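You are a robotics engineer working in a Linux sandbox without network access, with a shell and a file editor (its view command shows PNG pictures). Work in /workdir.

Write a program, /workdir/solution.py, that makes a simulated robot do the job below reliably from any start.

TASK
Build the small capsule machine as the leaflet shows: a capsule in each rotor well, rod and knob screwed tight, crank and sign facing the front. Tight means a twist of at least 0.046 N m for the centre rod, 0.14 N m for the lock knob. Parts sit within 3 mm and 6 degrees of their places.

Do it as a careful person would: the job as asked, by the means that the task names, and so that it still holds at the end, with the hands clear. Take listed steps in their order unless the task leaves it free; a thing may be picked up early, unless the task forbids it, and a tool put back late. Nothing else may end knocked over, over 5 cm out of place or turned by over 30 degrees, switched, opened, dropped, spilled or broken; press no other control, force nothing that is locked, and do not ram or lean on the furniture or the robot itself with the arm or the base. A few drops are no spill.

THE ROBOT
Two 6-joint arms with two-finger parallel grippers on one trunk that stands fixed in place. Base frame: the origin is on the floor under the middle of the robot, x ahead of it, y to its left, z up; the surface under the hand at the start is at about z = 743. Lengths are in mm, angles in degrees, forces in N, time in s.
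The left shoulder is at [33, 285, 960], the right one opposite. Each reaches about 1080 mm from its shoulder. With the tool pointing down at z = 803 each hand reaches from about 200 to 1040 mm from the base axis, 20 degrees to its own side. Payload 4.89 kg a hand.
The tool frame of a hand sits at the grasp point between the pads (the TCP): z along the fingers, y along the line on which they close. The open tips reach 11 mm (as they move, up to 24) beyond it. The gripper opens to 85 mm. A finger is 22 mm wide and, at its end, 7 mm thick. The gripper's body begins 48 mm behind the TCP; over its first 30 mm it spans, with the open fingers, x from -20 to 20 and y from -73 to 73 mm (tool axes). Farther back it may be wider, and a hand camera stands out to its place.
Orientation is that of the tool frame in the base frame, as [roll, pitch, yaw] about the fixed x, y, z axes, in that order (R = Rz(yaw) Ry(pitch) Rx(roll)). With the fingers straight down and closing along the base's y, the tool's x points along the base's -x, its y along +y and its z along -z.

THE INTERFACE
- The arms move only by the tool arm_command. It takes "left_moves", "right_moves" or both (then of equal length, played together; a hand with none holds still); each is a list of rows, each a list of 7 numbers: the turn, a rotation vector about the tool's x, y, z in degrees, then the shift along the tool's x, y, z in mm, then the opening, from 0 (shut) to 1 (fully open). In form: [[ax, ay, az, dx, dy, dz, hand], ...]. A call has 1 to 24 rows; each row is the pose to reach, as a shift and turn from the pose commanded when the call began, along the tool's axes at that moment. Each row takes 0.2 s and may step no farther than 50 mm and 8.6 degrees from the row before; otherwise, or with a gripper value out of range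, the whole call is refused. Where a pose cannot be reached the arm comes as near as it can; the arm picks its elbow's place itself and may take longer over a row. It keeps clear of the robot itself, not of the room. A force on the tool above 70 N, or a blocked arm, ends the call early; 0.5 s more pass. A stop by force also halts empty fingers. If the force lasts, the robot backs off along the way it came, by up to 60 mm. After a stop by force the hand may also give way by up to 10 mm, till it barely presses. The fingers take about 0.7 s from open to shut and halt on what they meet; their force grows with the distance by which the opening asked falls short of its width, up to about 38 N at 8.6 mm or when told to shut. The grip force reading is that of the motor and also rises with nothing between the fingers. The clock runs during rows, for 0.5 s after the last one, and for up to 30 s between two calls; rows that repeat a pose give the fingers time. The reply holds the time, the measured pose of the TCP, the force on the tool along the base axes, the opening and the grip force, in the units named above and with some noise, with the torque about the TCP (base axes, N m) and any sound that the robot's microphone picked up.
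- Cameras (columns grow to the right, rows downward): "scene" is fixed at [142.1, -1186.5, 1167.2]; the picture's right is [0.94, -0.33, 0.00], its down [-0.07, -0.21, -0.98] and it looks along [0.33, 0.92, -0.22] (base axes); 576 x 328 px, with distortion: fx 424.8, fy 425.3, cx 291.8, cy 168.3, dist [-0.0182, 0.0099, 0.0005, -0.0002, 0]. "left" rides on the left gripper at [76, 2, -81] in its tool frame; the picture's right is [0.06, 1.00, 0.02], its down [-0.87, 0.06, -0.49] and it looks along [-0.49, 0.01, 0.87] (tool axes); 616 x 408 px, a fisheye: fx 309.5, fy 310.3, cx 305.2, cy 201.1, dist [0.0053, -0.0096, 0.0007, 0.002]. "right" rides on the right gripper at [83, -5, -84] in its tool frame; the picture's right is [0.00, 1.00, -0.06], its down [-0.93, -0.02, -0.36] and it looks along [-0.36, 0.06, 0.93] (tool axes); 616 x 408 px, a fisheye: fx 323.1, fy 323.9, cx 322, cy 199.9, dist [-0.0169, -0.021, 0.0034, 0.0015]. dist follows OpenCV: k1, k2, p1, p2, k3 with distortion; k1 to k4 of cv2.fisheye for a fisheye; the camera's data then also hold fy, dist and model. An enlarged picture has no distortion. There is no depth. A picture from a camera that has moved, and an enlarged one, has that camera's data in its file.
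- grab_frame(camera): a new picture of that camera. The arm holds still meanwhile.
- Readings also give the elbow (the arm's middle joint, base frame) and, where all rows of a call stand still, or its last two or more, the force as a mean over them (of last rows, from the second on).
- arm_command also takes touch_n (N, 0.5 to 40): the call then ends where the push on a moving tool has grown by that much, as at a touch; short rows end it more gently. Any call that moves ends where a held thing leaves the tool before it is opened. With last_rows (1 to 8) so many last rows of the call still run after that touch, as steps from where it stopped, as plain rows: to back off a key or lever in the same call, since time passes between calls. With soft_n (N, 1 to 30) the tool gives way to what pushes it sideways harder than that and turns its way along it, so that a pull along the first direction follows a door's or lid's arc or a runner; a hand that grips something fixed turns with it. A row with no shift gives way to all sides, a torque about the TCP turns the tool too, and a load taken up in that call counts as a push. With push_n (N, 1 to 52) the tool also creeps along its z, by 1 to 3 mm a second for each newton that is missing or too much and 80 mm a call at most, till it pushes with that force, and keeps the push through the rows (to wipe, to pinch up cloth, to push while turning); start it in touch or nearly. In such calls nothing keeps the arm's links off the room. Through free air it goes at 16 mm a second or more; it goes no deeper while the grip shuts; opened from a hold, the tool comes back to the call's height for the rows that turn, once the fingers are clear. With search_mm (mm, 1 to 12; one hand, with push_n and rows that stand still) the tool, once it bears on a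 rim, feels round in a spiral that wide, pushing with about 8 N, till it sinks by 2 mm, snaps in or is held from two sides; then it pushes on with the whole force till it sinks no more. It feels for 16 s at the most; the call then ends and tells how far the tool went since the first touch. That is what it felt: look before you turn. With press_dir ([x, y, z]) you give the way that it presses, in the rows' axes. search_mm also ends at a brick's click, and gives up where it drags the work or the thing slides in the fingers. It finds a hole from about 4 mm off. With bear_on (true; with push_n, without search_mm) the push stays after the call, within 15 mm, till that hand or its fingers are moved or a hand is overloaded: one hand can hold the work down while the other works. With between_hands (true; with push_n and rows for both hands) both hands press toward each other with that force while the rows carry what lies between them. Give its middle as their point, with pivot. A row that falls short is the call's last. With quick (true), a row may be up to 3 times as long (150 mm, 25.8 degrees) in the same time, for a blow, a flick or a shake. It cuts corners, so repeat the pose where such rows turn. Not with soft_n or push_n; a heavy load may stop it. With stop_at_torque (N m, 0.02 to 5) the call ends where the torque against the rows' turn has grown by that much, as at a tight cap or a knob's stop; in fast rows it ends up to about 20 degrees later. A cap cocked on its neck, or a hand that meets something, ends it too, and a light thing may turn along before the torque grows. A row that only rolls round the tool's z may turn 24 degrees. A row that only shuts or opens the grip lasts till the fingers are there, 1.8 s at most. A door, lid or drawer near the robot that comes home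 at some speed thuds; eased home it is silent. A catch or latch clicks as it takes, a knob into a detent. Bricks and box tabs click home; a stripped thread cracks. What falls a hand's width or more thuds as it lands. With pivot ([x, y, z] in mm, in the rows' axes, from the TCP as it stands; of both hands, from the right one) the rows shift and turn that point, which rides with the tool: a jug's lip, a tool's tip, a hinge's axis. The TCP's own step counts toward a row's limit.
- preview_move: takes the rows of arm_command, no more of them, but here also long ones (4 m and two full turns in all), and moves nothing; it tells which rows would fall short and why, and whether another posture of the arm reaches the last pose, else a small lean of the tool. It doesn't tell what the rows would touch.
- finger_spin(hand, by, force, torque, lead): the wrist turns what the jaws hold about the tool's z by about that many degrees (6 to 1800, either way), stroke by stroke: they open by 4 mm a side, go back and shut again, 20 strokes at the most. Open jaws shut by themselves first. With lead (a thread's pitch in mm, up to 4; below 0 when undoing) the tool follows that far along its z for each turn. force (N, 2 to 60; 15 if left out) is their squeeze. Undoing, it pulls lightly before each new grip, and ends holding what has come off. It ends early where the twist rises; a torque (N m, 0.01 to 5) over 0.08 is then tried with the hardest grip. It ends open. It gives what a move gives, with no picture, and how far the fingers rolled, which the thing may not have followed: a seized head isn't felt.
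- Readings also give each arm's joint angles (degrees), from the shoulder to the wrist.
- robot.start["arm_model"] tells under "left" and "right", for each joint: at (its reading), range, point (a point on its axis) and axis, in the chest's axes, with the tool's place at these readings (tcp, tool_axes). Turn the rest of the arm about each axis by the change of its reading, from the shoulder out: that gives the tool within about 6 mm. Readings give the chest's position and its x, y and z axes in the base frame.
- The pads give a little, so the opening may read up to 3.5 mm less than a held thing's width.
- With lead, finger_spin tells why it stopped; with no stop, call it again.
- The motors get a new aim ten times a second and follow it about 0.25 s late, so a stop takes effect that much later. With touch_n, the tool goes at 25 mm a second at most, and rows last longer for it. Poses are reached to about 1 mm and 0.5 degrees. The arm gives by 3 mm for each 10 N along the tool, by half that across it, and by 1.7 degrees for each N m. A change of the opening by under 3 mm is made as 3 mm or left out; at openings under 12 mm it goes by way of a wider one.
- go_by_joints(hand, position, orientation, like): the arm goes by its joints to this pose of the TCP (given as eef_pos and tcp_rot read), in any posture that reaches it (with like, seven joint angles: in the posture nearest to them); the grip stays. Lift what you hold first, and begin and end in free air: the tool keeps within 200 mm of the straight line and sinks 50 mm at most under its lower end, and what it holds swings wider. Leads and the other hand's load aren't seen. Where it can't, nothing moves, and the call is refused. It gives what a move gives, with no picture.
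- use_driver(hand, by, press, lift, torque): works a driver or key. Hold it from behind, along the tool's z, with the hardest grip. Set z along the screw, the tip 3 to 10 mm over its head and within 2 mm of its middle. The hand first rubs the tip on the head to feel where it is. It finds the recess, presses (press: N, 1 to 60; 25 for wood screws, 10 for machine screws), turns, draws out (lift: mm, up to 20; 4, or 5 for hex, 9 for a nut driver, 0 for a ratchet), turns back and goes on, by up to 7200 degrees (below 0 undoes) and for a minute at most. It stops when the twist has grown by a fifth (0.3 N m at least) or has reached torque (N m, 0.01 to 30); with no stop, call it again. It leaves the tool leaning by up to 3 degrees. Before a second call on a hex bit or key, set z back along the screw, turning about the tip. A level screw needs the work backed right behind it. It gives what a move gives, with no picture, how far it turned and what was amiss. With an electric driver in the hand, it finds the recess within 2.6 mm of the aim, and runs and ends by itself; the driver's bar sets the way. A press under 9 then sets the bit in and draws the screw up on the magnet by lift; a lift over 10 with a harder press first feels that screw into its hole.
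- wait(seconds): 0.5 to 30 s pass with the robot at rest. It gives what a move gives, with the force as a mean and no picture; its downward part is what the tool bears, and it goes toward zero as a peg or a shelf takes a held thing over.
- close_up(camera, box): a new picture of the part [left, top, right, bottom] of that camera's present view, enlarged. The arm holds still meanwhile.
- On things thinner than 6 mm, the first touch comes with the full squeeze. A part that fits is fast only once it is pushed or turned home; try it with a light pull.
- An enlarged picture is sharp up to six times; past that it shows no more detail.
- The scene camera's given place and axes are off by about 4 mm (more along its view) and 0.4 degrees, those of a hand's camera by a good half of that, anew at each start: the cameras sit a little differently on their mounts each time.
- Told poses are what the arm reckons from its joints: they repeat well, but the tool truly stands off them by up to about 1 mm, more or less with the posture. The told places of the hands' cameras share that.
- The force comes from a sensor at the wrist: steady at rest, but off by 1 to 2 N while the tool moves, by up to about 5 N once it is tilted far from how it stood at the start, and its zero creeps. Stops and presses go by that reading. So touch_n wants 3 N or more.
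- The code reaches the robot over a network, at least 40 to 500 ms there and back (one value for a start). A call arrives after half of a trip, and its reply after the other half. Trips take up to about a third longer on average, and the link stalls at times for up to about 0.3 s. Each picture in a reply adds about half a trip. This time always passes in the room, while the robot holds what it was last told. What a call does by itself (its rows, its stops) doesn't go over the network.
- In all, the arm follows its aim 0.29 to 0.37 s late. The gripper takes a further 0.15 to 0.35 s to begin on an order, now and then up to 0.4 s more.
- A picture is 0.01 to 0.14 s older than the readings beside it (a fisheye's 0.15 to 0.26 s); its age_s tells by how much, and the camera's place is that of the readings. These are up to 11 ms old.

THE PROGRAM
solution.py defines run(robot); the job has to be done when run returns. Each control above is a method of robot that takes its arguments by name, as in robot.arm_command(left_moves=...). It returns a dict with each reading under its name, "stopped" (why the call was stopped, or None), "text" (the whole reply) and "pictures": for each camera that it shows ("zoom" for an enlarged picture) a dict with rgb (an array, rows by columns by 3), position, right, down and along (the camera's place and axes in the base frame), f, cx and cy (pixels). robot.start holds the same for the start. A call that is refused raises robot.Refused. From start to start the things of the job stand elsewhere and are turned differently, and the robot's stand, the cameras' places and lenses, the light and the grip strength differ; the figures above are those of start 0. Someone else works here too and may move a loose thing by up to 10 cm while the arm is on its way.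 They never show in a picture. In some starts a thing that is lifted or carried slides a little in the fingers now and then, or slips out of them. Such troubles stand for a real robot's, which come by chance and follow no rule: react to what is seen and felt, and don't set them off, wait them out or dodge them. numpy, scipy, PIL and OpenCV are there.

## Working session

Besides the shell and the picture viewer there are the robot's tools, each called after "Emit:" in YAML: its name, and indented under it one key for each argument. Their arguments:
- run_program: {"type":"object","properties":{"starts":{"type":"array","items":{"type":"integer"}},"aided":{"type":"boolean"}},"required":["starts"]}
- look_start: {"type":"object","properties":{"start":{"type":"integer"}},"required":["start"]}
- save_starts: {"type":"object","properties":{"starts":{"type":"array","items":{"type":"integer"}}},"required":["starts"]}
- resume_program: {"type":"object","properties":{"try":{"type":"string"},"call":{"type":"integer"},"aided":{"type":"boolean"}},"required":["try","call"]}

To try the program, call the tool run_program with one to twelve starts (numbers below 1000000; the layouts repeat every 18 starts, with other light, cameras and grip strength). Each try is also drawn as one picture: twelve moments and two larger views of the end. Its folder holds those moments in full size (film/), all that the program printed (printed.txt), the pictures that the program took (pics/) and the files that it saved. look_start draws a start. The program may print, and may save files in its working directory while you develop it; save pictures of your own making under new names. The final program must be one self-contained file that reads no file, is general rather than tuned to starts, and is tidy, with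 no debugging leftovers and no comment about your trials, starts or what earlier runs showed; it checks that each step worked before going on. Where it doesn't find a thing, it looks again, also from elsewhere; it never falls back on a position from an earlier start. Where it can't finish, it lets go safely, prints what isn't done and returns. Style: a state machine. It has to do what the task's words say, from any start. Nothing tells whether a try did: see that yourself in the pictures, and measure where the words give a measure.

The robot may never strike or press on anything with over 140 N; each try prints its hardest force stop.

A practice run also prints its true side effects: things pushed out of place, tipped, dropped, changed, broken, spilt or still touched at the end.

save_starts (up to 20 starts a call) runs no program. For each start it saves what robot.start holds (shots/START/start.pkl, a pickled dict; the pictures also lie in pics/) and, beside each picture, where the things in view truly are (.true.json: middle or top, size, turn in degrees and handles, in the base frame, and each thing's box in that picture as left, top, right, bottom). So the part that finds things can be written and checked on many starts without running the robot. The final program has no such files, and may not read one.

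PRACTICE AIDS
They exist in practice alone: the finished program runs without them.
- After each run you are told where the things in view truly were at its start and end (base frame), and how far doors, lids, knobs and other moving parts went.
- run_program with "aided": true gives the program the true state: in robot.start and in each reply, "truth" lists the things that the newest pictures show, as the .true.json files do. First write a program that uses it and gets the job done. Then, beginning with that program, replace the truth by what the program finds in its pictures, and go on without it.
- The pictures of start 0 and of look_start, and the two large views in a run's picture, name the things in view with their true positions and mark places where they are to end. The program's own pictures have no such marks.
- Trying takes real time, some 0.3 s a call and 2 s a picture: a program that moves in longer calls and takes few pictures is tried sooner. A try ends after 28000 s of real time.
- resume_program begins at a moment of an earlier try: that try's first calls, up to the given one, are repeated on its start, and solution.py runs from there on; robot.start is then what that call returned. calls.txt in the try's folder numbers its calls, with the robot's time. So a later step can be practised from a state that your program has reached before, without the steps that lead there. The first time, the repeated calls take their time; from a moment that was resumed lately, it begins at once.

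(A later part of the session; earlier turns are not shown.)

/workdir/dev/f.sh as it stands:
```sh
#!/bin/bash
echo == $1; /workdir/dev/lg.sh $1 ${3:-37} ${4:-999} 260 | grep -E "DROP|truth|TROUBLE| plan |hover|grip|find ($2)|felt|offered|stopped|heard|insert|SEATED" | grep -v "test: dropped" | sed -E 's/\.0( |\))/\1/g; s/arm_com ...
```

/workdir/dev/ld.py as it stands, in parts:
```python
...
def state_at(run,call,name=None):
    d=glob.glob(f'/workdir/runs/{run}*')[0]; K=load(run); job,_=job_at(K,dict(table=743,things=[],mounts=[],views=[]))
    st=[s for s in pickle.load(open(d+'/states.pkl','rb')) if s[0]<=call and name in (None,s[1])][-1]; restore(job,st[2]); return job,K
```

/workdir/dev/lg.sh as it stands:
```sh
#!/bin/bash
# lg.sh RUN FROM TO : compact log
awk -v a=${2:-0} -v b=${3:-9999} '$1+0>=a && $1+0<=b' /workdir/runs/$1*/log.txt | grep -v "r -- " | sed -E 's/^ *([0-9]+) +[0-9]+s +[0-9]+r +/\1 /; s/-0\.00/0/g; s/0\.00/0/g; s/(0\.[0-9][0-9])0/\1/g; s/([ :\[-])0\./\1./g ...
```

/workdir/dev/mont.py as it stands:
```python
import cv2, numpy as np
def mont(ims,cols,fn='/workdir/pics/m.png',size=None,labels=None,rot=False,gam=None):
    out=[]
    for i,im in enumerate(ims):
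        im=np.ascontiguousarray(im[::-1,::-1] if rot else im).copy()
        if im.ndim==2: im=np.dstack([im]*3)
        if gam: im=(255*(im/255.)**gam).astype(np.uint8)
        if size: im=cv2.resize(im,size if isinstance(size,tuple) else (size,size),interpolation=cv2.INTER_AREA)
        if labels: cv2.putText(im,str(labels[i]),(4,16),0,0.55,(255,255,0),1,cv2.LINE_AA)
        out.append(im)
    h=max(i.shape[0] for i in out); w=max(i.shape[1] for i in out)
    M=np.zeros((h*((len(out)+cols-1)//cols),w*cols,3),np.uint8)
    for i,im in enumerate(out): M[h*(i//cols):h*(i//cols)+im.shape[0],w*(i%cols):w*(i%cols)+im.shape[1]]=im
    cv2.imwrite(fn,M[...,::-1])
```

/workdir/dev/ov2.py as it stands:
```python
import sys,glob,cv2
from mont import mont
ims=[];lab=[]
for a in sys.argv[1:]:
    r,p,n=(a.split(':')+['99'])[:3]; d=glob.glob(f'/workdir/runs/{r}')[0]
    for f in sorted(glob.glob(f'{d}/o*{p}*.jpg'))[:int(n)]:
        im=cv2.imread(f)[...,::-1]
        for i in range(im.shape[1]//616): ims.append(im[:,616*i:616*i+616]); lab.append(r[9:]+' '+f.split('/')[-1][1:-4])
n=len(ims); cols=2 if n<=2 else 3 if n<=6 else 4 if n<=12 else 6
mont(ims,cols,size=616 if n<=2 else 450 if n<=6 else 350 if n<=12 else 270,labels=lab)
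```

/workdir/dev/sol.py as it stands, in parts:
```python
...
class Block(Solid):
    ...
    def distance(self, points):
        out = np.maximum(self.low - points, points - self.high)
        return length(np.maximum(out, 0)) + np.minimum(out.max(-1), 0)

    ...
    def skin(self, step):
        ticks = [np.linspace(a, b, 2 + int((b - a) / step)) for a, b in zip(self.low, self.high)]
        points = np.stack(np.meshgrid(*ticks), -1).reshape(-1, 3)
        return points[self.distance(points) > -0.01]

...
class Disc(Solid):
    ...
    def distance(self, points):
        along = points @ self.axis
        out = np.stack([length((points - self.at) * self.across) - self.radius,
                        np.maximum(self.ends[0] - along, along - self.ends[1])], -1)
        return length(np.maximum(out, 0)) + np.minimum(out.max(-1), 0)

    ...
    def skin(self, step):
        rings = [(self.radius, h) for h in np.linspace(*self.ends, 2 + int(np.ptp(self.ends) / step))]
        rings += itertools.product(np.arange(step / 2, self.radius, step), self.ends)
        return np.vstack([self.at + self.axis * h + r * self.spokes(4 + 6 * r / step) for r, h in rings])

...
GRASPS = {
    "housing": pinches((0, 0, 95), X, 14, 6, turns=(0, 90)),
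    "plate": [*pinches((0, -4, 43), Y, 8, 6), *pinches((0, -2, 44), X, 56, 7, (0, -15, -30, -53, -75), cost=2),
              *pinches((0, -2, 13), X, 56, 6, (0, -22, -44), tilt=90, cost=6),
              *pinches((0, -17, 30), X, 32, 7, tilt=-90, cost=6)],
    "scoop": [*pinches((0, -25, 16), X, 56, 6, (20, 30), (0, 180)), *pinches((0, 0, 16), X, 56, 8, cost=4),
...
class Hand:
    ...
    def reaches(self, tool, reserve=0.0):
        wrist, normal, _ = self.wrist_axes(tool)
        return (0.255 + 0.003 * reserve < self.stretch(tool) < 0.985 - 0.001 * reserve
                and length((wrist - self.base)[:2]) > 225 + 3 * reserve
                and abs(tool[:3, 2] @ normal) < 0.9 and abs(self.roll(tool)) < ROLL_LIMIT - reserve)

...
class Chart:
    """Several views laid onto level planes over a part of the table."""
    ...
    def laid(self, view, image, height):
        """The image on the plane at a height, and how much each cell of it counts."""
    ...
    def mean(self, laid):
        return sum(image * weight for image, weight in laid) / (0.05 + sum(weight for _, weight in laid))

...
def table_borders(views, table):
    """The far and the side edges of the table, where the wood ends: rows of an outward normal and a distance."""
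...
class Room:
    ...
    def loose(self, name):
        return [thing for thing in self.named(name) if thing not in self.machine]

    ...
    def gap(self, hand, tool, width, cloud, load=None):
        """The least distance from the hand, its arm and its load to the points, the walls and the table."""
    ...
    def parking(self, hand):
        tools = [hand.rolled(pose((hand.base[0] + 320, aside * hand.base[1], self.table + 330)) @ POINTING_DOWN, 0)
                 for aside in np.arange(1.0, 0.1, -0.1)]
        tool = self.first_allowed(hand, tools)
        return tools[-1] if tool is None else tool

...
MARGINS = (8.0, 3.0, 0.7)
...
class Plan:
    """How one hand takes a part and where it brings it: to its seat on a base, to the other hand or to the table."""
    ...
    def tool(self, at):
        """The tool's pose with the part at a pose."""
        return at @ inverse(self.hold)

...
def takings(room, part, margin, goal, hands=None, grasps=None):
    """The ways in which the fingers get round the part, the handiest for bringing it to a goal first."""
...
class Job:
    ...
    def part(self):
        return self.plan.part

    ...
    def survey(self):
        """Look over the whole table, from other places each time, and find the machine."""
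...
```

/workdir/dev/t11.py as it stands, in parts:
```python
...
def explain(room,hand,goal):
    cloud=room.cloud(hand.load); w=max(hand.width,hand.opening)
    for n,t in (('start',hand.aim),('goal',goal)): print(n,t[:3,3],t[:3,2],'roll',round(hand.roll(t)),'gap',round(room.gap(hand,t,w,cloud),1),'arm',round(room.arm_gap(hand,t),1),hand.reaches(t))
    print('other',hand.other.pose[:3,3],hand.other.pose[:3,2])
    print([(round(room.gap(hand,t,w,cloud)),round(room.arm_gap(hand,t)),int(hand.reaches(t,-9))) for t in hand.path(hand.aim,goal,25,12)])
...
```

Emit:
run_program:
  starts: [8,16,7]
  aided: true

```text
start 8: the program ran to its end; ended at 806 s after 292 calls; force stops 0; side effects: none; picture: runs/017_start8/film.png
truly, at the start (base frame, mm): machine housing middle [453.0, -87.0, 795.0], turned 6.0 degrees; prize scoop middle [514.0, -312.0, 751.0], turned 168.0 degrees; coin plate middle [557.0, -232.0, 748.0], turned 47.0 degrees; capsule rotor middle [459.0, 41.0, 754.0], turned 37.0 degrees; mini capsule middle [602.0, 147.0, 761.0], turned -64.0 degrees; mini capsule middle [621.0, 115.0, 761.0], turned 123.0 degrees; mini capsule middle [639.0, 82.0, 761.0], turned -107.0 degrees; mini capsule middle [657.0, 49.0, 761.0], turned -34.0 degrees; rotor guard middle [466.0, 177.0, 749.0], turned 150.0 degrees; capsule hopper middle [674.0, -92.0, 781.0], turned 94.0 degrees; hopper cover middle [635.0, -468.0, 750.0], turned 20.0 degrees; header sign middle [422.0, -506.0, 768.0], turned 66.0 degrees; centre rod middle [675.0, 17.0, 789.0], turned -136.0 degrees; lock knob middle [496.0, 335.0, 749.0], turned 164.0 degrees; capsule holder middle [636.0, 87.0, 747.0], turned -61.0 degrees; leaflet middle [862.0, 165.0, 867.0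], turned -94.0 degrees
truly, at the end (base frame, mm): machine housing middle [468.0, -74.0, 795.0], turned 8.0 degrees; prize scoop middle [514.0, -312.0, 751.0], turned 168.0 degrees; coin plate middle [557.0, -232.0, 748.0], turned 47.0 degrees; capsule rotor middle [467.0, -70.0, 837.0], turned 8.0 degrees; mini capsule middle [602.0, 147.0, 761.0], turned -64.0 degrees; mini capsule middle [621.0, 115.0, 761.0], turned 123.0 degrees; mini capsule middle [639.0, 82.0, 761.0], turned -107.0 degrees; mini capsule middle [657.0, 49.0, 761.0], turned -34.0 degrees; rotor guard middle [466.0, 177.0, 749.0], turned 150.0 degrees; capsule hopper middle [674.0, -93.0, 781.0], turned 94.0 degrees; hopper cover middle [720.0, -301.0, 750.0], turned 20.0 degrees; header sign middle [422.0, -506.0, 768.0], turned 66.0 degrees; centre rod middle [540.0, 60.0, 785.0], turned 148.0 degrees; lock knob middle [496.0, 335.0, 749.0], turned 164.0 degrees; slotted holder middle [439.0, -468.0, 747.0], turned -114.0 degrees
  0     0s    0r scenario 8
CARRY: test: dropped
CARRY: test: dropped
INSERT: the rod does not go in
PLAN: no hand can bring the rod to its seat
APPROACH: the rod is not where it was
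Not seen: rod
PLAN: no hand can bring the rod to its seat
APPROACH: the left hand did not arrive: stopped in row 4 (left hand): the arm was blocked (arm near the robot's body); the commanded pose is now the measured one
Not done: rod, guard

start 16: the program ran to its end; ended at 650 s after 235 calls; force stops 0; side effects: none; picture: runs/017_start16/film.png
truly, at the start (base frame, mm): machine housing middle [437.0, -161.0, 800.0], turned -148.0 degrees; prize scoop middle [605.0, -139.0, 757.0], turned -43.0 degrees; coin plate middle [426.0, -281.0, 755.0], turned -14.0 degrees; capsule rotor middle [461.0, 55.0, 760.0], turned -149.0 degrees; mini capsule middle [633.0, 173.0, 767.0], turned 155.0 degrees; mini capsule middle [635.0, 137.0, 767.0], turned -135.0 degrees; mini capsule middle [637.0, 101.0, 767.0], turned -3.0 degrees; mini capsule middle [639.0, 65.0, 767.0], turned -19.0 degrees; rotor guard middle [397.0, 232.0, 756.0], turned 13.0 degrees; capsule hopper middle [595.0, -321.0, 786.0], turned 29.0 degrees; hopper cover middle [634.0, -558.0, 756.0], turned 68.0 degrees; header sign middle [384.0, -451.0, 774.0], turned 62.0 degrees; centre rod middle [641.0, 29.0, 794.0], turned 59.0 degrees; lock knob middle [504.0, 187.0, 756.0], turned -117.0 degrees; capsule holder middle [637.0, 107.0, 754.0], turned -87.0 degrees; leaflet middle [885.0, 78.0, 878.0], turned -86.0 degrees
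truly, at the end (base frame, mm): machine housing middle [437.0, -161.0, 800.0], turned -148.0 degrees; prize scoop middle [605.0, -139.0, 757.0], turned -43.0 degrees; coin plate middle [426.0, -281.0, 755.0], turned -14.0 degrees; capsule rotor middle [461.0, 55.0, 760.0], turned -149.0 degrees; mini capsule middle [633.0, 173.0, 767.0], turned 155.0 degrees; mini capsule middle [635.0, 137.0, 767.0], turned -135.0 degrees; mini capsule middle [637.0, 101.0, 767.0], turned -3.0 degrees; mini capsule middle [639.0, 65.0, 767.0], turned -19.0 degrees; rotor guard middle [397.0, 232.0, 756.0], turned 13.0 degrees; capsule hopper middle [439.0, -165.0, 867.0], turned 32.0 degrees; hopper cover middle [439.0, -166.0, 912.0], turned -148.0 degrees; header sign middle [340.0, -409.0, 748.0], turned 65.0 degrees; centre rod middle [641.0, 29.0, 794.0], turned 59.0 degrees; lock knob middle [504.0, 187.0, 756.0], turned -117.0 degrees; slotted holder middle [403.0, -416.0, 754.0], turned -118.0 degrees
  0     0s    0r scenario 16
CARRY: test: dropped
CARRY: test: dropped
CARRY: test: dropped
PLAN: no hand can bring the sign to its seat
PLAN: no hand can bring the sign to its seat
PLAN: no hand can bring the sign to its seat
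PLAN: no hand can bring the sign to its seat
PLAN: no hand can bring the sign to its seat
PLAN: no hand can bring the sign to its seat
Not done: sign

start 7: the program ran to its end; ended at 915 s after 266 calls; force stops 0; side effects: none; picture: runs/017_start7/film.png
truly, at the start (base frame, mm): machine housing middle [579.0, -63.0, 790.0], turned -10.0 degrees; prize scoop middle [506.0, 289.0, 749.0], turned 109.0 degrees; coin plate middle [420.0, -366.0, 747.0], turned 98.0 degrees; capsule rotor middle [476.0, 64.0, 752.0], turned -134.0 degrees; mini capsule middle [686.0, 196.0, 759.0], turned -67.0 degrees; mini capsule middle [691.0, 161.0, 759.0], turned -9.0 degrees; mini capsule middle [695.0, 126.0, 759.0], turned 134.0 degrees; mini capsule middle [700.0, 91.0, 759.0], turned -124.0 degrees; rotor guard middle [408.0, -100.0, 747.0], turned 26.0 degrees; capsule hopper middle [743.0, -164.0, 777.0], turned -90.0 degrees; hopper cover middle [623.0, -438.0, 748.0], turned -45.0 degrees; header sign middle [476.0, -266.0, 765.0], turned 97.0 degrees; centre rod middle [704.0, 56.0, 785.0], turned -13.0 degrees; lock knob middle [632.0, 244.0, 748.0], turned -105.0 degrees; capsule holder middle [695.0, 131.0, 745.0], turned -83.0 degrees; slotted holder middle [471.0, -227.0, 745.0], turned -83.0 degrees
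truly, at the end (base frame, mm): machine housing middle [576.0, -61.0, 790.0], turned -84.0 degrees; prize scoop middle [506.0, 289.0, 749.0], turned 109.0 degrees; coin plate middle [420.0, -366.0, 747.0], turned 98.0 degrees; capsule rotor middle [476.0, 63.0, 752.0], turned -134.0 degrees; mini capsule middle [686.0, 196.0, 759.0], turned -67.0 degrees; mini capsule middle [691.0, 161.0, 759.0], turned -9.0 degrees; mini capsule middle [695.0, 126.0, 759.0], turned 134.0 degrees; mini capsule middle [700.0, 91.0, 759.0], turned -124.0 degrees; rotor guard middle [408.0, -100.0, 747.0], turned 26.0 degrees; capsule hopper middle [743.0, -164.0, 777.0], turned -90.0 degrees; hopper cover middle [623.0, -438.0, 748.0], turned -45.0 degrees; header sign middle [476.0, -266.0, 765.0], turned 97.0 degrees; centre rod middle [580.0, -61.0, 877.0], turned 43.0 degrees; lock knob middle [484.0, 149.0, 751.0], turned 120.0 degrees; slotted holder middle [471.0, -227.0, 745.0], turned -83.0 degrees
  0     0s    0r scenario 7
CARRY: test: dropped
GRIP: no free way for the left hand
CARRY: test: flipped
CARRY: test: dropped
APPROACH: the knob is not where it was
APPROACH: the knob is not where it was
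APPROACH: the knob is not where it was
APPROACH: the knob is not where it was
Not done: knob
```

```bash
cd /workdir; dev/f.sh 017_start8 "rod" 55 999 200
```

```text
== 017_start8
55 SEATED rotor 1.024 .627 [.29 .10 -.02 0 0 -.32]
55 plan rod right seat 00 29.8 [0 0 4.92]
58 hover (0.402) .801 [.40 .54 .19 0 0 1.70]
61 grip 11.6 11.8 [.25 .08 .68] [-.50 -.40 -.40]
64 >  (heard: thud)
64 DROP rod [555.21 -36.77 184.55]
80 find rod ((0.32 90 0) (0.15 90 0) (0.13 90 14) (0.13 90 0))
80 truth ((re rod (614 -26 745) 90 -94))
80 plan rod left over 00 29.8 [0 0 0]
85 hover (0.725 .352 .272 .234) .768 [.60 .17 -.31 0 -.04 0]
87 >  (stopped in row 11 (left hand): touch)
88 >  (stopped in row 4 (left hand): touch)
90 grip 11.6 11.8 [.14 .21 -.52] [1.00 -.10 1.80]
97 offered .756 [.02 -.01 -.07 0 0 0]
100 grip 11.6 11.8 [-.49 .48 -.50] [.80 -1.10 .30]
105 >  (heard: thud)
105 DROP rod [490.24 -49.18 254.86]
121 find rod ((0.45 90 0) (0.35 90 0) (0.15 90 0) (0.13 90 0))
121 truth ((re rod (574 -17 745) 90 89))
121 plan rod left over 2 29.8 [0 0 0]
127 hover (0.486 .435 .319 .295) .607 [-3.85 .31 -.16 0 2.21 0]
130 >  (stopped in row 4 (left hand): touch)
132 grip 12.1 11.8 [.38 -.24 -.69] [1.10 -1.10 .90]
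140 offered .655 [.08 -.12 .31 0 0 0]
143 grip 11.6 11.8 [-.52 -.38 .03] [-.70 .90 .90]
151 >  (stopped in row 4 (right hand): touch)
154 >  (stopped in row 3 (right hand): touch)
154 insert 17.8 [-.25 .33 17.81] [-.50 0 .70]
155 >  (the right tool went since the first touch: [-4.2, -3.3, -9.8] stopped in row 2 (right hand): it sank and bears again, or is held from two sides; the commanded pose is now the measured one)
160 >  (stopped in row 3 (right hand): touch)
163 >  (stopped in row 2 (right hand): touch)
163 insert 18.1 [-1.27 2.04 18.09] [-.80 .30 .40]
164 >  (the right tool went since the first touch: [.1, -4.0, -9.8] stopped in row 2 (right hand): it sank and bears again, or is held from two sides; the commanded pose is now the measured one)
169 >  (stopped in row 3 (right hand): touch)
172 >  (stopped in row 3 (right hand): touch)
172 insert 17.5 [-3.13 1.74 17.51] [-1.70 -2.00 .90]
173 >  (the right tool went since the first touch: [-.6, -2.2, -9.5] stopped in row 2 (right hand): it sank and bears again, or is held from two sides; the commanded pose is now the measured one)
178 >  (stopped in row 2 (right hand): touch)
181 >  (stopped in row 3 (right hand): touch)
181 insert 16.9 [-3.17 2.92 16.91] [-1.30 -1.40 .80]
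182 >  (the right tool went since the first touch: [-1.2, -.7, -8.9] stopped in row 2 (right hand): it sank and bears again, or is held from two sides; the commanded pose is now the measured one)
184 TROUBLE the rod does not go in
187 >  (stopped in row 8 (right hand): touch)
206 find rod ((0.32 90 0) (0.25 0 0) (0.16 90 -1) (0.13 90 10))
206 truth ((re rod (540 60 785) 180 148))
206 TROUBLE no hand can bring the rod to its seat
222 find rod ((0.22 90 0) (0.15 90 -1) (0.14 90 0) (0.13 90 0))
222 truth ((re rod (540 60 785) 180 148))
222 plan cover right [720 -300] 00 43.6 [0 0 0]
225 hover (0.533 .229) .893 [-1.12 .92 .48 0 0 .07]
228 grip 24.8 25.6 [-.27 -.17 -.46] [-.10 .40 1.00]
233 plan rod right over 00 29.8 [0 0 0]
238 hover (0.07 .048 .107 .094) .161 [10.64 -5.55 43.30 -5.93 -124.48 -124.48]
238 TROUBLE the rod is not where it was
254 find rod ((0.16 90 0) (0.14 90 0) (0.13 90 -1) (0.11 90 0))
254 truth ((re rod (540 60 785) 180 148))
270 find rod ((0.33 90 0) (0.24 0 0) (0.19 90 -1) (0.11 90 14))
270 truth ((re rod (540 60 785) 180 148))
270 TROUBLE no hand can bring the rod to its seat
286 find rod ((0.20 90 0) (0.16 90 -1) (0.13 90 0) (0.12 90 14))
286 truth ((re rod (540 60 785) 180 148))
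286 plan rod left over 00 29.8 [0 0 0]
290 >  (stops so far: 1 stopped in row 4 (left hand): the arm was blocked (arm near the robot's body); the commanded pose is now the measured one)
290 TROUBLE the left hand did not arrive: stopped in row 4 (left hand): the arm was blocked (arm near the robot's body); the commanded pose is now the measured one
```

```bash
cd /workdir && dev/f.sh 017_start7 "rod|knob" 37 999 200; dev/f.sh 017_start16 "sign" 130 185 200
```

```text
== 017_start7
39 hover (0.428) .768 [.94 -.19 -.02 0 0 4.40]
42 grip 11.3 11.2 [-.16 .02 -.40] [-.90 .10 1.00]
45 DROP rod [607.95 -34.50 177.76]
61 find knob ((0.49 0 0) (0.16 90 0) (0.14 90 0) (0.10 0 0))
61 find rod ((0.35 90 0) (0.28 90 0) (0.27 90 -1) (0.23 90 79))
61 truth ((re rod (637 55 744) 90 -13))
61 plan rod left over 00 29.2 [0 0 0]
66 hover (0.401 .328 .316 .267) .675 [.70 -.46 1.57 0 -.28 0]
69 >  (stopped in row 4 (left hand): touch)
71 grip 10.7 11.2 [.12 -.20 -.35] [.10 -.40 1.70]
77 offered .527 [.01 .03 -.11 0 0 0]
80 grip 11.3 11.2 [.57 -.51 .67] [.20 -1.10 .70]
91 insert .417 [.15 -.02 .42] [-1.70 .20 3.10]
95 > finger_spin (fingers rolled: 788 strokes: 7 stopped: the twist at the wrist rose to the torque asked for)
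105 SEATED rod .765 .452 [-.29 .10 -.24 -.12 .43 0]
105 plan knob left seat 00 45 [0 0 4.65]
108 hover (0.507 .459) .682 [1.87 -.08 -.79 0 0 -6.70]
113 grip 26.7 27 [-.02 -.69 .40] [-.50 -.70 .90]
121 offered .627 [-.07 .16 .32 0 0 0]
124 grip 26.4 27 [.17 -.32 -.13] [0 -.50 2.10]
126 TROUBLE no free way for the left hand
128 >  (stopped in row 16 (right hand): touch)
147 find knob ((0.40 0 77) (0.23 90 0) (0.20 90 0) (0.19 90 0))
147 truth ((k knob (561 -39 826) 0 -58))
147 plan knob right seat 00 45 [0 0 4.65]
151 hover (0.398 .393) .844 [.41 -.06 -.06 0 0 -.32]
154 grip 27.3 27 [.11 .31 .04] [-.70 1.20 1.90]
155 TROUBLE test: flipped
175 find knob ((0.49 0 -1) (0.17 0 0) (0.16 90 0) (0.15 90 16))
175 truth ((k knob (600 81 748) 0 -78))
175 plan knob left seat 00 45 [0 0 4.65]
178 hover (0.506 .453) .741 [.31 1.24 -.58 0 0 .62]
181 grip 26.4 27 [-.73 .01 -.05] [-1.10 -.60 .70]
184 >  (heard: thud)
184 DROP knob [593.68 45.52 218.20]
200 find knob ((0.38 90 0) (0.37 90 0) (0.35 90 0) (0.34 0 0))
200 truth ((k knob (484 149 751) 88 120))
200 plan knob right [594.55 71.90] 2 45 [0 0 0]
205 hover (0.022 .034 .017) .058 [1.24 -13.26 -.22 -.10 -127.23 -127.23]
205 TROUBLE the knob is not where it was
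221 find knob ((0.33 0 0) (0.30 90 0) (0.20 90 0) (0.19 90 0))
221 truth ((k knob (484 149 751) 88 120))
221 plan knob left seat 00 37 [0 0 4.65]
224 hover (0.293 .262) .329 [-1.19 -1.08 .06 0 0 -4.45]
224 TROUBLE the knob is not where it was
240 find knob ((0.29 0 0) (0.19 90 0) (0.16 90 0) (0.16 90 0))
240 truth ((k knob (484 149 751) 88 120))
240 plan knob left seat 00 37 [0 0 4.65]
243 hover (0.309 .28) .318 [-.84 1.02 .01 0 0 .81]
243 TROUBLE the knob is not where it was
259 find knob ((0.37 90 0) (0.36 0 0) (0.35 90 0) (0.32 90 0))
259 truth ((k knob (484 149 751) 88 120))
259 plan knob right [594.54 71.90] 2 45 [0 0 0]
264 hover (0.035 .026 .022) .173 [8.25 .02 -6.16 0 -11.44 0]
264 TROUBLE the knob is not where it was
== 017_start16
131 hover (0.572 .033 .472 .05) .792 [3.52 .43 -.63 0 0 .66]
134 grip 2.9 2.9 [-.32 .24 .30] [.10 -.30 -.30]
137 >  (heard: thud)
137 DROP sign [399.54 -400.82 227.60]
153 find sign holder ((0.55 0 0) (0.42 0 0))
153 find sign ((0.54 -90 1) (0.21 -90 0) (0.20 90 0) (0.18 0 4))
153 truth ((r sign (340 -409 748) 90 65))
153 TROUBLE no hand can bring the sign to its seat
169 find sign holder ((0.53 0 0) (0.41 0 0))
169 find sign ((0.47 -90 1) (0.32 -90 0) (0.24 90 0) (0.24 90 0))
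169 truth ((r sign (340 -409 748) 90 65))
169 TROUBLE no hand can bring the sign to its seat
185 find sign holder ((0.54 0 0) (0.44 0 0))
185 find sign ((0.46 -90 1) (0.32 90 0) (0.26 -90 12) (0.24 90 0))
185 truth ((r sign (340 -409 748) 90 65))
185 TROUBLE no hand can bring the sign to its seat
```

```bash
cd /workdir/dev && python3 ov2.py 017_start8:127_hover_rod 017_start8:140_over 017_start8:14*_work_rod 017_start7:205_hover 017_start7:224_hover 017_start7:243_hover 017_start7:264_hover
```

```text
(no output)
```

View /workdir/pics/m.png

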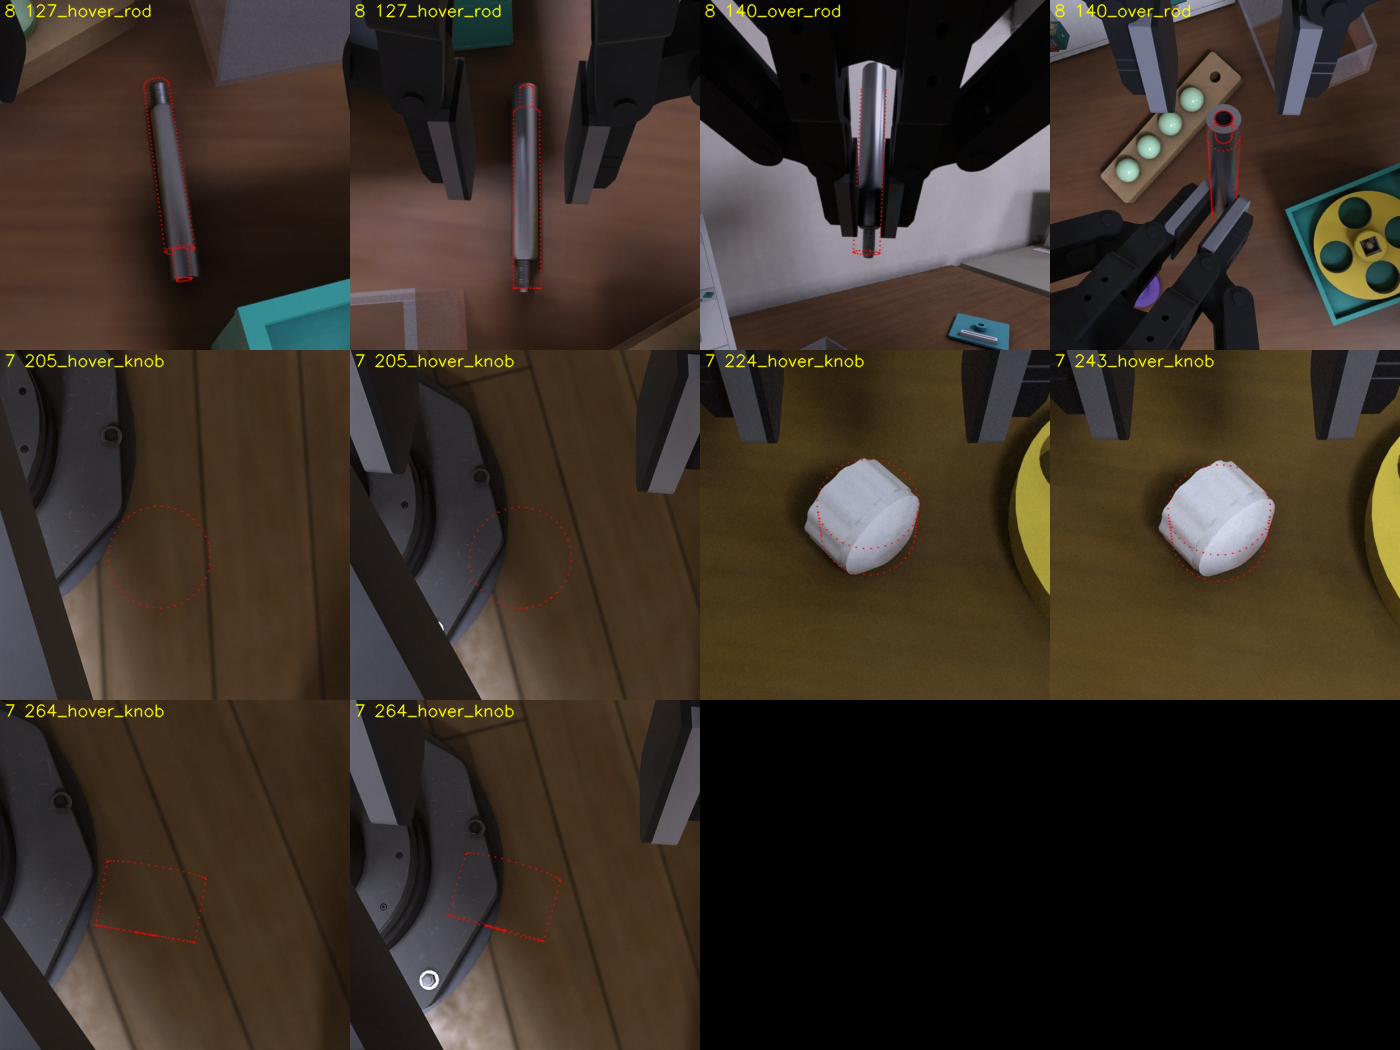

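```bash
cd /workdir/dev && export OMP_NUM_THREADS=1 && grep -h " things " ../runs/017_start7/log.txt | grep -o "knob:[^ ]*" | tr '\n' ' '; grep -h " things " ../runs/017_start8/log.txt | grep -o "rod:[^ ]*" | tr '\n' ' '; cat t11.py; cat > t18.py <<'E'
from data import *
import sol
sol.log=lambda *a:None
ims=[]
for r in ['017_start7','017_start8','017_start16','012_start45','012_start46','012_start42']:
    job,views=survey(r); b=table_borders(views,743); ch=Chart(views,743,(0,-900),(1300,900))
    im=ch.mean([(i.astype(np.float32),w[...,None]*20) for i,w in (ch.laid(v,v.rgb,0) for v in views)]).clip(0,255).astype(np.uint8).copy()
    d=b[0,3]-ch.cells@b[0,:3]
    for k,c in ((0,(255,0,0)),(700,(0,255,0)),(800,(0,0,255))): im[np.abs(d-k)<1.3]=c
    ims.append(im[::-1,::-1]); print(r,b[0].round(2),min((t.skin@b[0,:3]).min() for t in job.truth))
cv2.imwrite('../pics/m.png',cv2.resize(np.vstack([np.hstack(ims[:3]),np.hstack(ims[3:])]),None,fx=.7,fy=.7,interpolation=cv2.INTER_AREA)[...,::-1])
E
python3 t18.py
```

```text
knob:631,243,9/31 knob:631,242,9/34 knob:561,-40,87/22 knob:599,80,9/-6 knob:200,-229,13/146 knob:486,147,10/173 knob:487,148,10/-35 knob:210,-236,13/146 rod:676,17,48/102 rod:613,-26,5/86 rod:574,-17,6/-93 rod:686,56,6/-145 rod:583,-478,6/13 rod:689,56,5/-148 rod:174,114,6/180 from ld import *
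def explain(room,hand,goal):
    cloud=room.cloud(hand.load); w=max(hand.width,hand.opening)
    for n,t in (('start',hand.aim),('goal',goal)): print(n,t[:3,3],t[:3,2],'roll',round(hand.roll(t)),'gap',round(room.gap(hand,t,w,cloud),1),'arm',round(room.arm_gap(hand,t),1),hand.reaches(t))
    print('other',hand.other.pose[:3,3],hand.other.pose[:3,2])
    print([(round(room.gap(hand,t,w,cloud)),round(room.arm_gap(hand,t)),int(hand.reaches(t,-9))) for t in hand.path(hand.aim,goal,25,12)])
if __name__=='__main__':
    job,K=state_at('015_start103',85,'HAND_OVER'); p=job.plan.onward
    explain(job.room,p.hand,p.tool(job.part.pose)@shift(z=-STAND_OFF))
    job,K=state_at('015_start98',163,'RECOVER'); p=job.plan; print(p.hand.name,p.part.name,job.watcher and job.watcher.name)
    def tr(h,g): explain(job.room,h,g); print('route',job.room.route(h,g) is not None)
    job.travel=tr; job.post_watcher(); tr(p.hand,p.tool(p.part.pose)@shift(z=-BACK_OFF)); 
    for h in job.rig.hands: tr(h,job.room.parking(h))
017_start7 [   0.97   -0.24    0.   1055.  ] 380.68505384760476
017_start8 [   0.99   -0.16    0.   1040.  ] 390.2556038172389
017_start16 [   0.99   -0.14    0.   1020.  ] 338.2353291414373
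012_start45 [   0.99   -0.16    0.   1185.  ] 549.3502539591096
012_start46 [   0.99   -0.16    0.   1165.  ] 493.65210549205335
012_start42 [   0.99    0.16    0.   1005.  ] 322.8986890784302
```

View /workdir/pics/m.png

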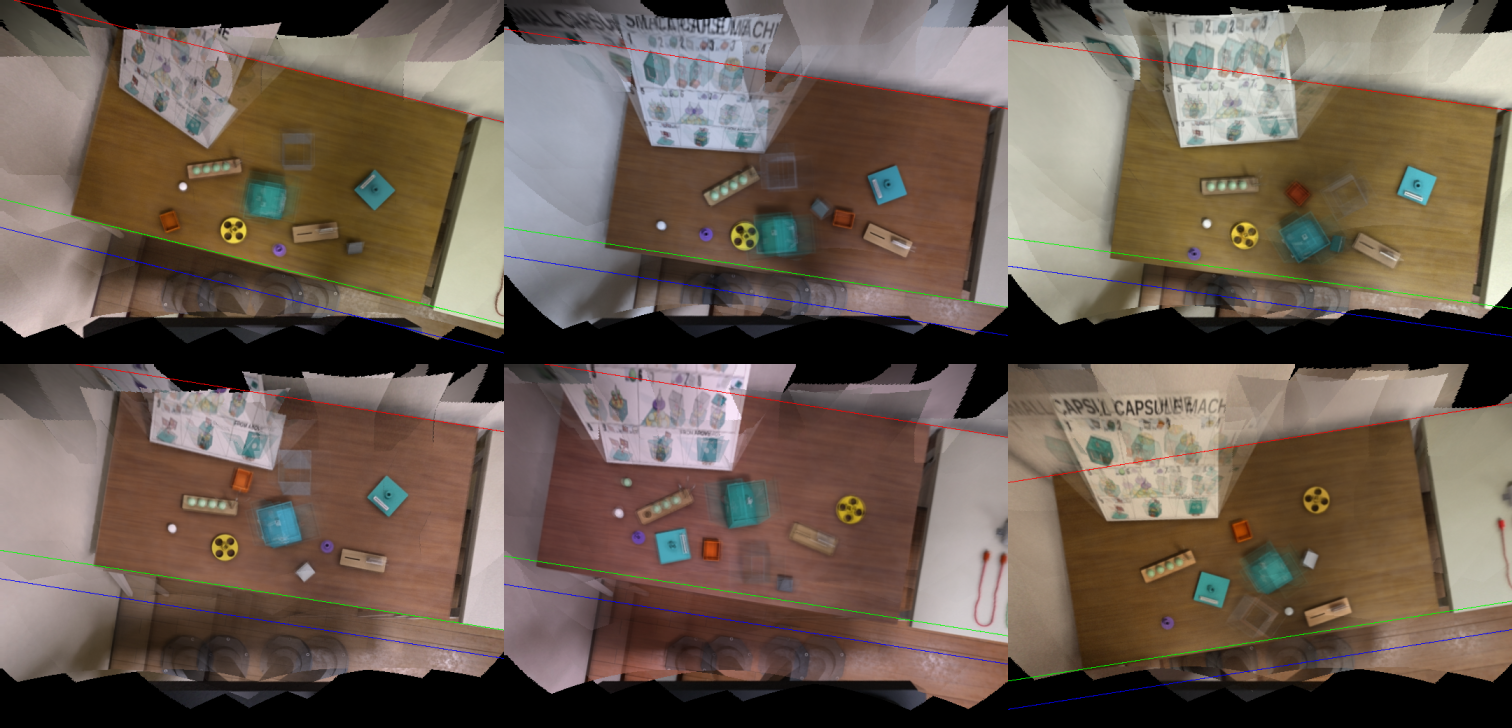

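```bash
cd /workdir/dev && export OMP_NUM_THREADS=1 && cat > t19.py <<'E'
from t11 import *
job,K=state_at('017_start16',153,'PLAN'); room=job.room; step=job.step; part=room.loose('sign')[0]
print(part.middle,part.tilt,[ (t.name,round(t.distance(part.skin))) for t in room.things if t is not part and t.distance(part.skin)<60])
cloud=room.cloud(part)
for h in room.hands:
    print(h.name,[(int(h.reaches(t,8)),round(room.gap(h,t,g.width*part.scale+10,cloud),1)) for g in GRASPS['sign'] for t in [Plan(part,h,g).tool(part.pose)] if t[2,2]<-.9])
print([len(list(takings(room,part,m,part.pose))) for m in MARGINS])
job,K=state_at('017_start7',126,'RECOVER'); room=job.room; h=room.hands[0]
explain(room,h,room.parking(h))
E
python3 t19.py
```

```text
[ 338.91 -408.75  747.68] -90.00000001773577 [('sign holder', 6)]
left [(1, np.float64(8.1)), (1, np.float64(8.1)), (1, np.float64(-2.6)), (1, np.float64(-2.6)), (1, np.float64(10.4)), (1, np.float64(10.4)), (1, np.float64(-2.9)), (1, np.float64(-2.9)), (1, np.float64(3.0)), (1, np.float64(3.0)), (1, np.float64(-2.2)), (1, np.float64(-2.2)), (1, np.float64(10.4)), (1, np.float64(10.4)), (1, np.float64(-3.3)), (1, np.float64(-3.3)), (1, np.float64(-2.3)), (1, np.float64(-2.3)), (1, np.float64(-2.1)), (1, np.float64(-2.1))]
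right [(0, np.float64(8.1)), (0, np.float64(8.1)), (0, np.float64(-2.6)), (0, np.float64(-2.6)), (0, np.float64(10.4)), (0, np.float64(10.4)), (0, np.float64(-2.9)), (0, np.float64(-2.9)), (0, np.float64(3.0)), (0, np.float64(3.0)), (0, np.float64(-2.2)), (0, np.float64(-2.2)), (0, np.float64(10.4)), (0, np.float64(10.4)), (0, np.float64(-3.3)), (0, np.float64(-3.3)), (0, np.float64(-2.3)), (0, np.float64(-2.3)), (0, np.float64(-2.1)), (0, np.float64(-2.1))]
[0, 0, 0]
start [ 665.32  113.44 1010.67] [-0.47 -0.81  0.34] roll -61 gap 30 arm 79.7 True
goal [ 380.13  420.08 1068.53] [ 0.  0. -1.] roll 0 gap 30 arm 371.2 True
other [ 579.9  -37.2 1071.9] [ 0.46  0.83 -0.33]
[(25, 85, 1), (14, 93, 1), (7, 102, 1), (2, 112, 1), (0, 123, 1), (-1, 135, 1), (0, 149, 1), (3, 163, 1), (7, 177, 1), (13, 193, 1), (19, 208, 1), (27, 224, 1), (30, 241, 1), (30, 258, 1), (30, 275, 1), (30, 292, 1), (30, 309, 1), (30, 326, 1), (30, 341, 1), (30, 356, 1), (30, 371, 1)]
```

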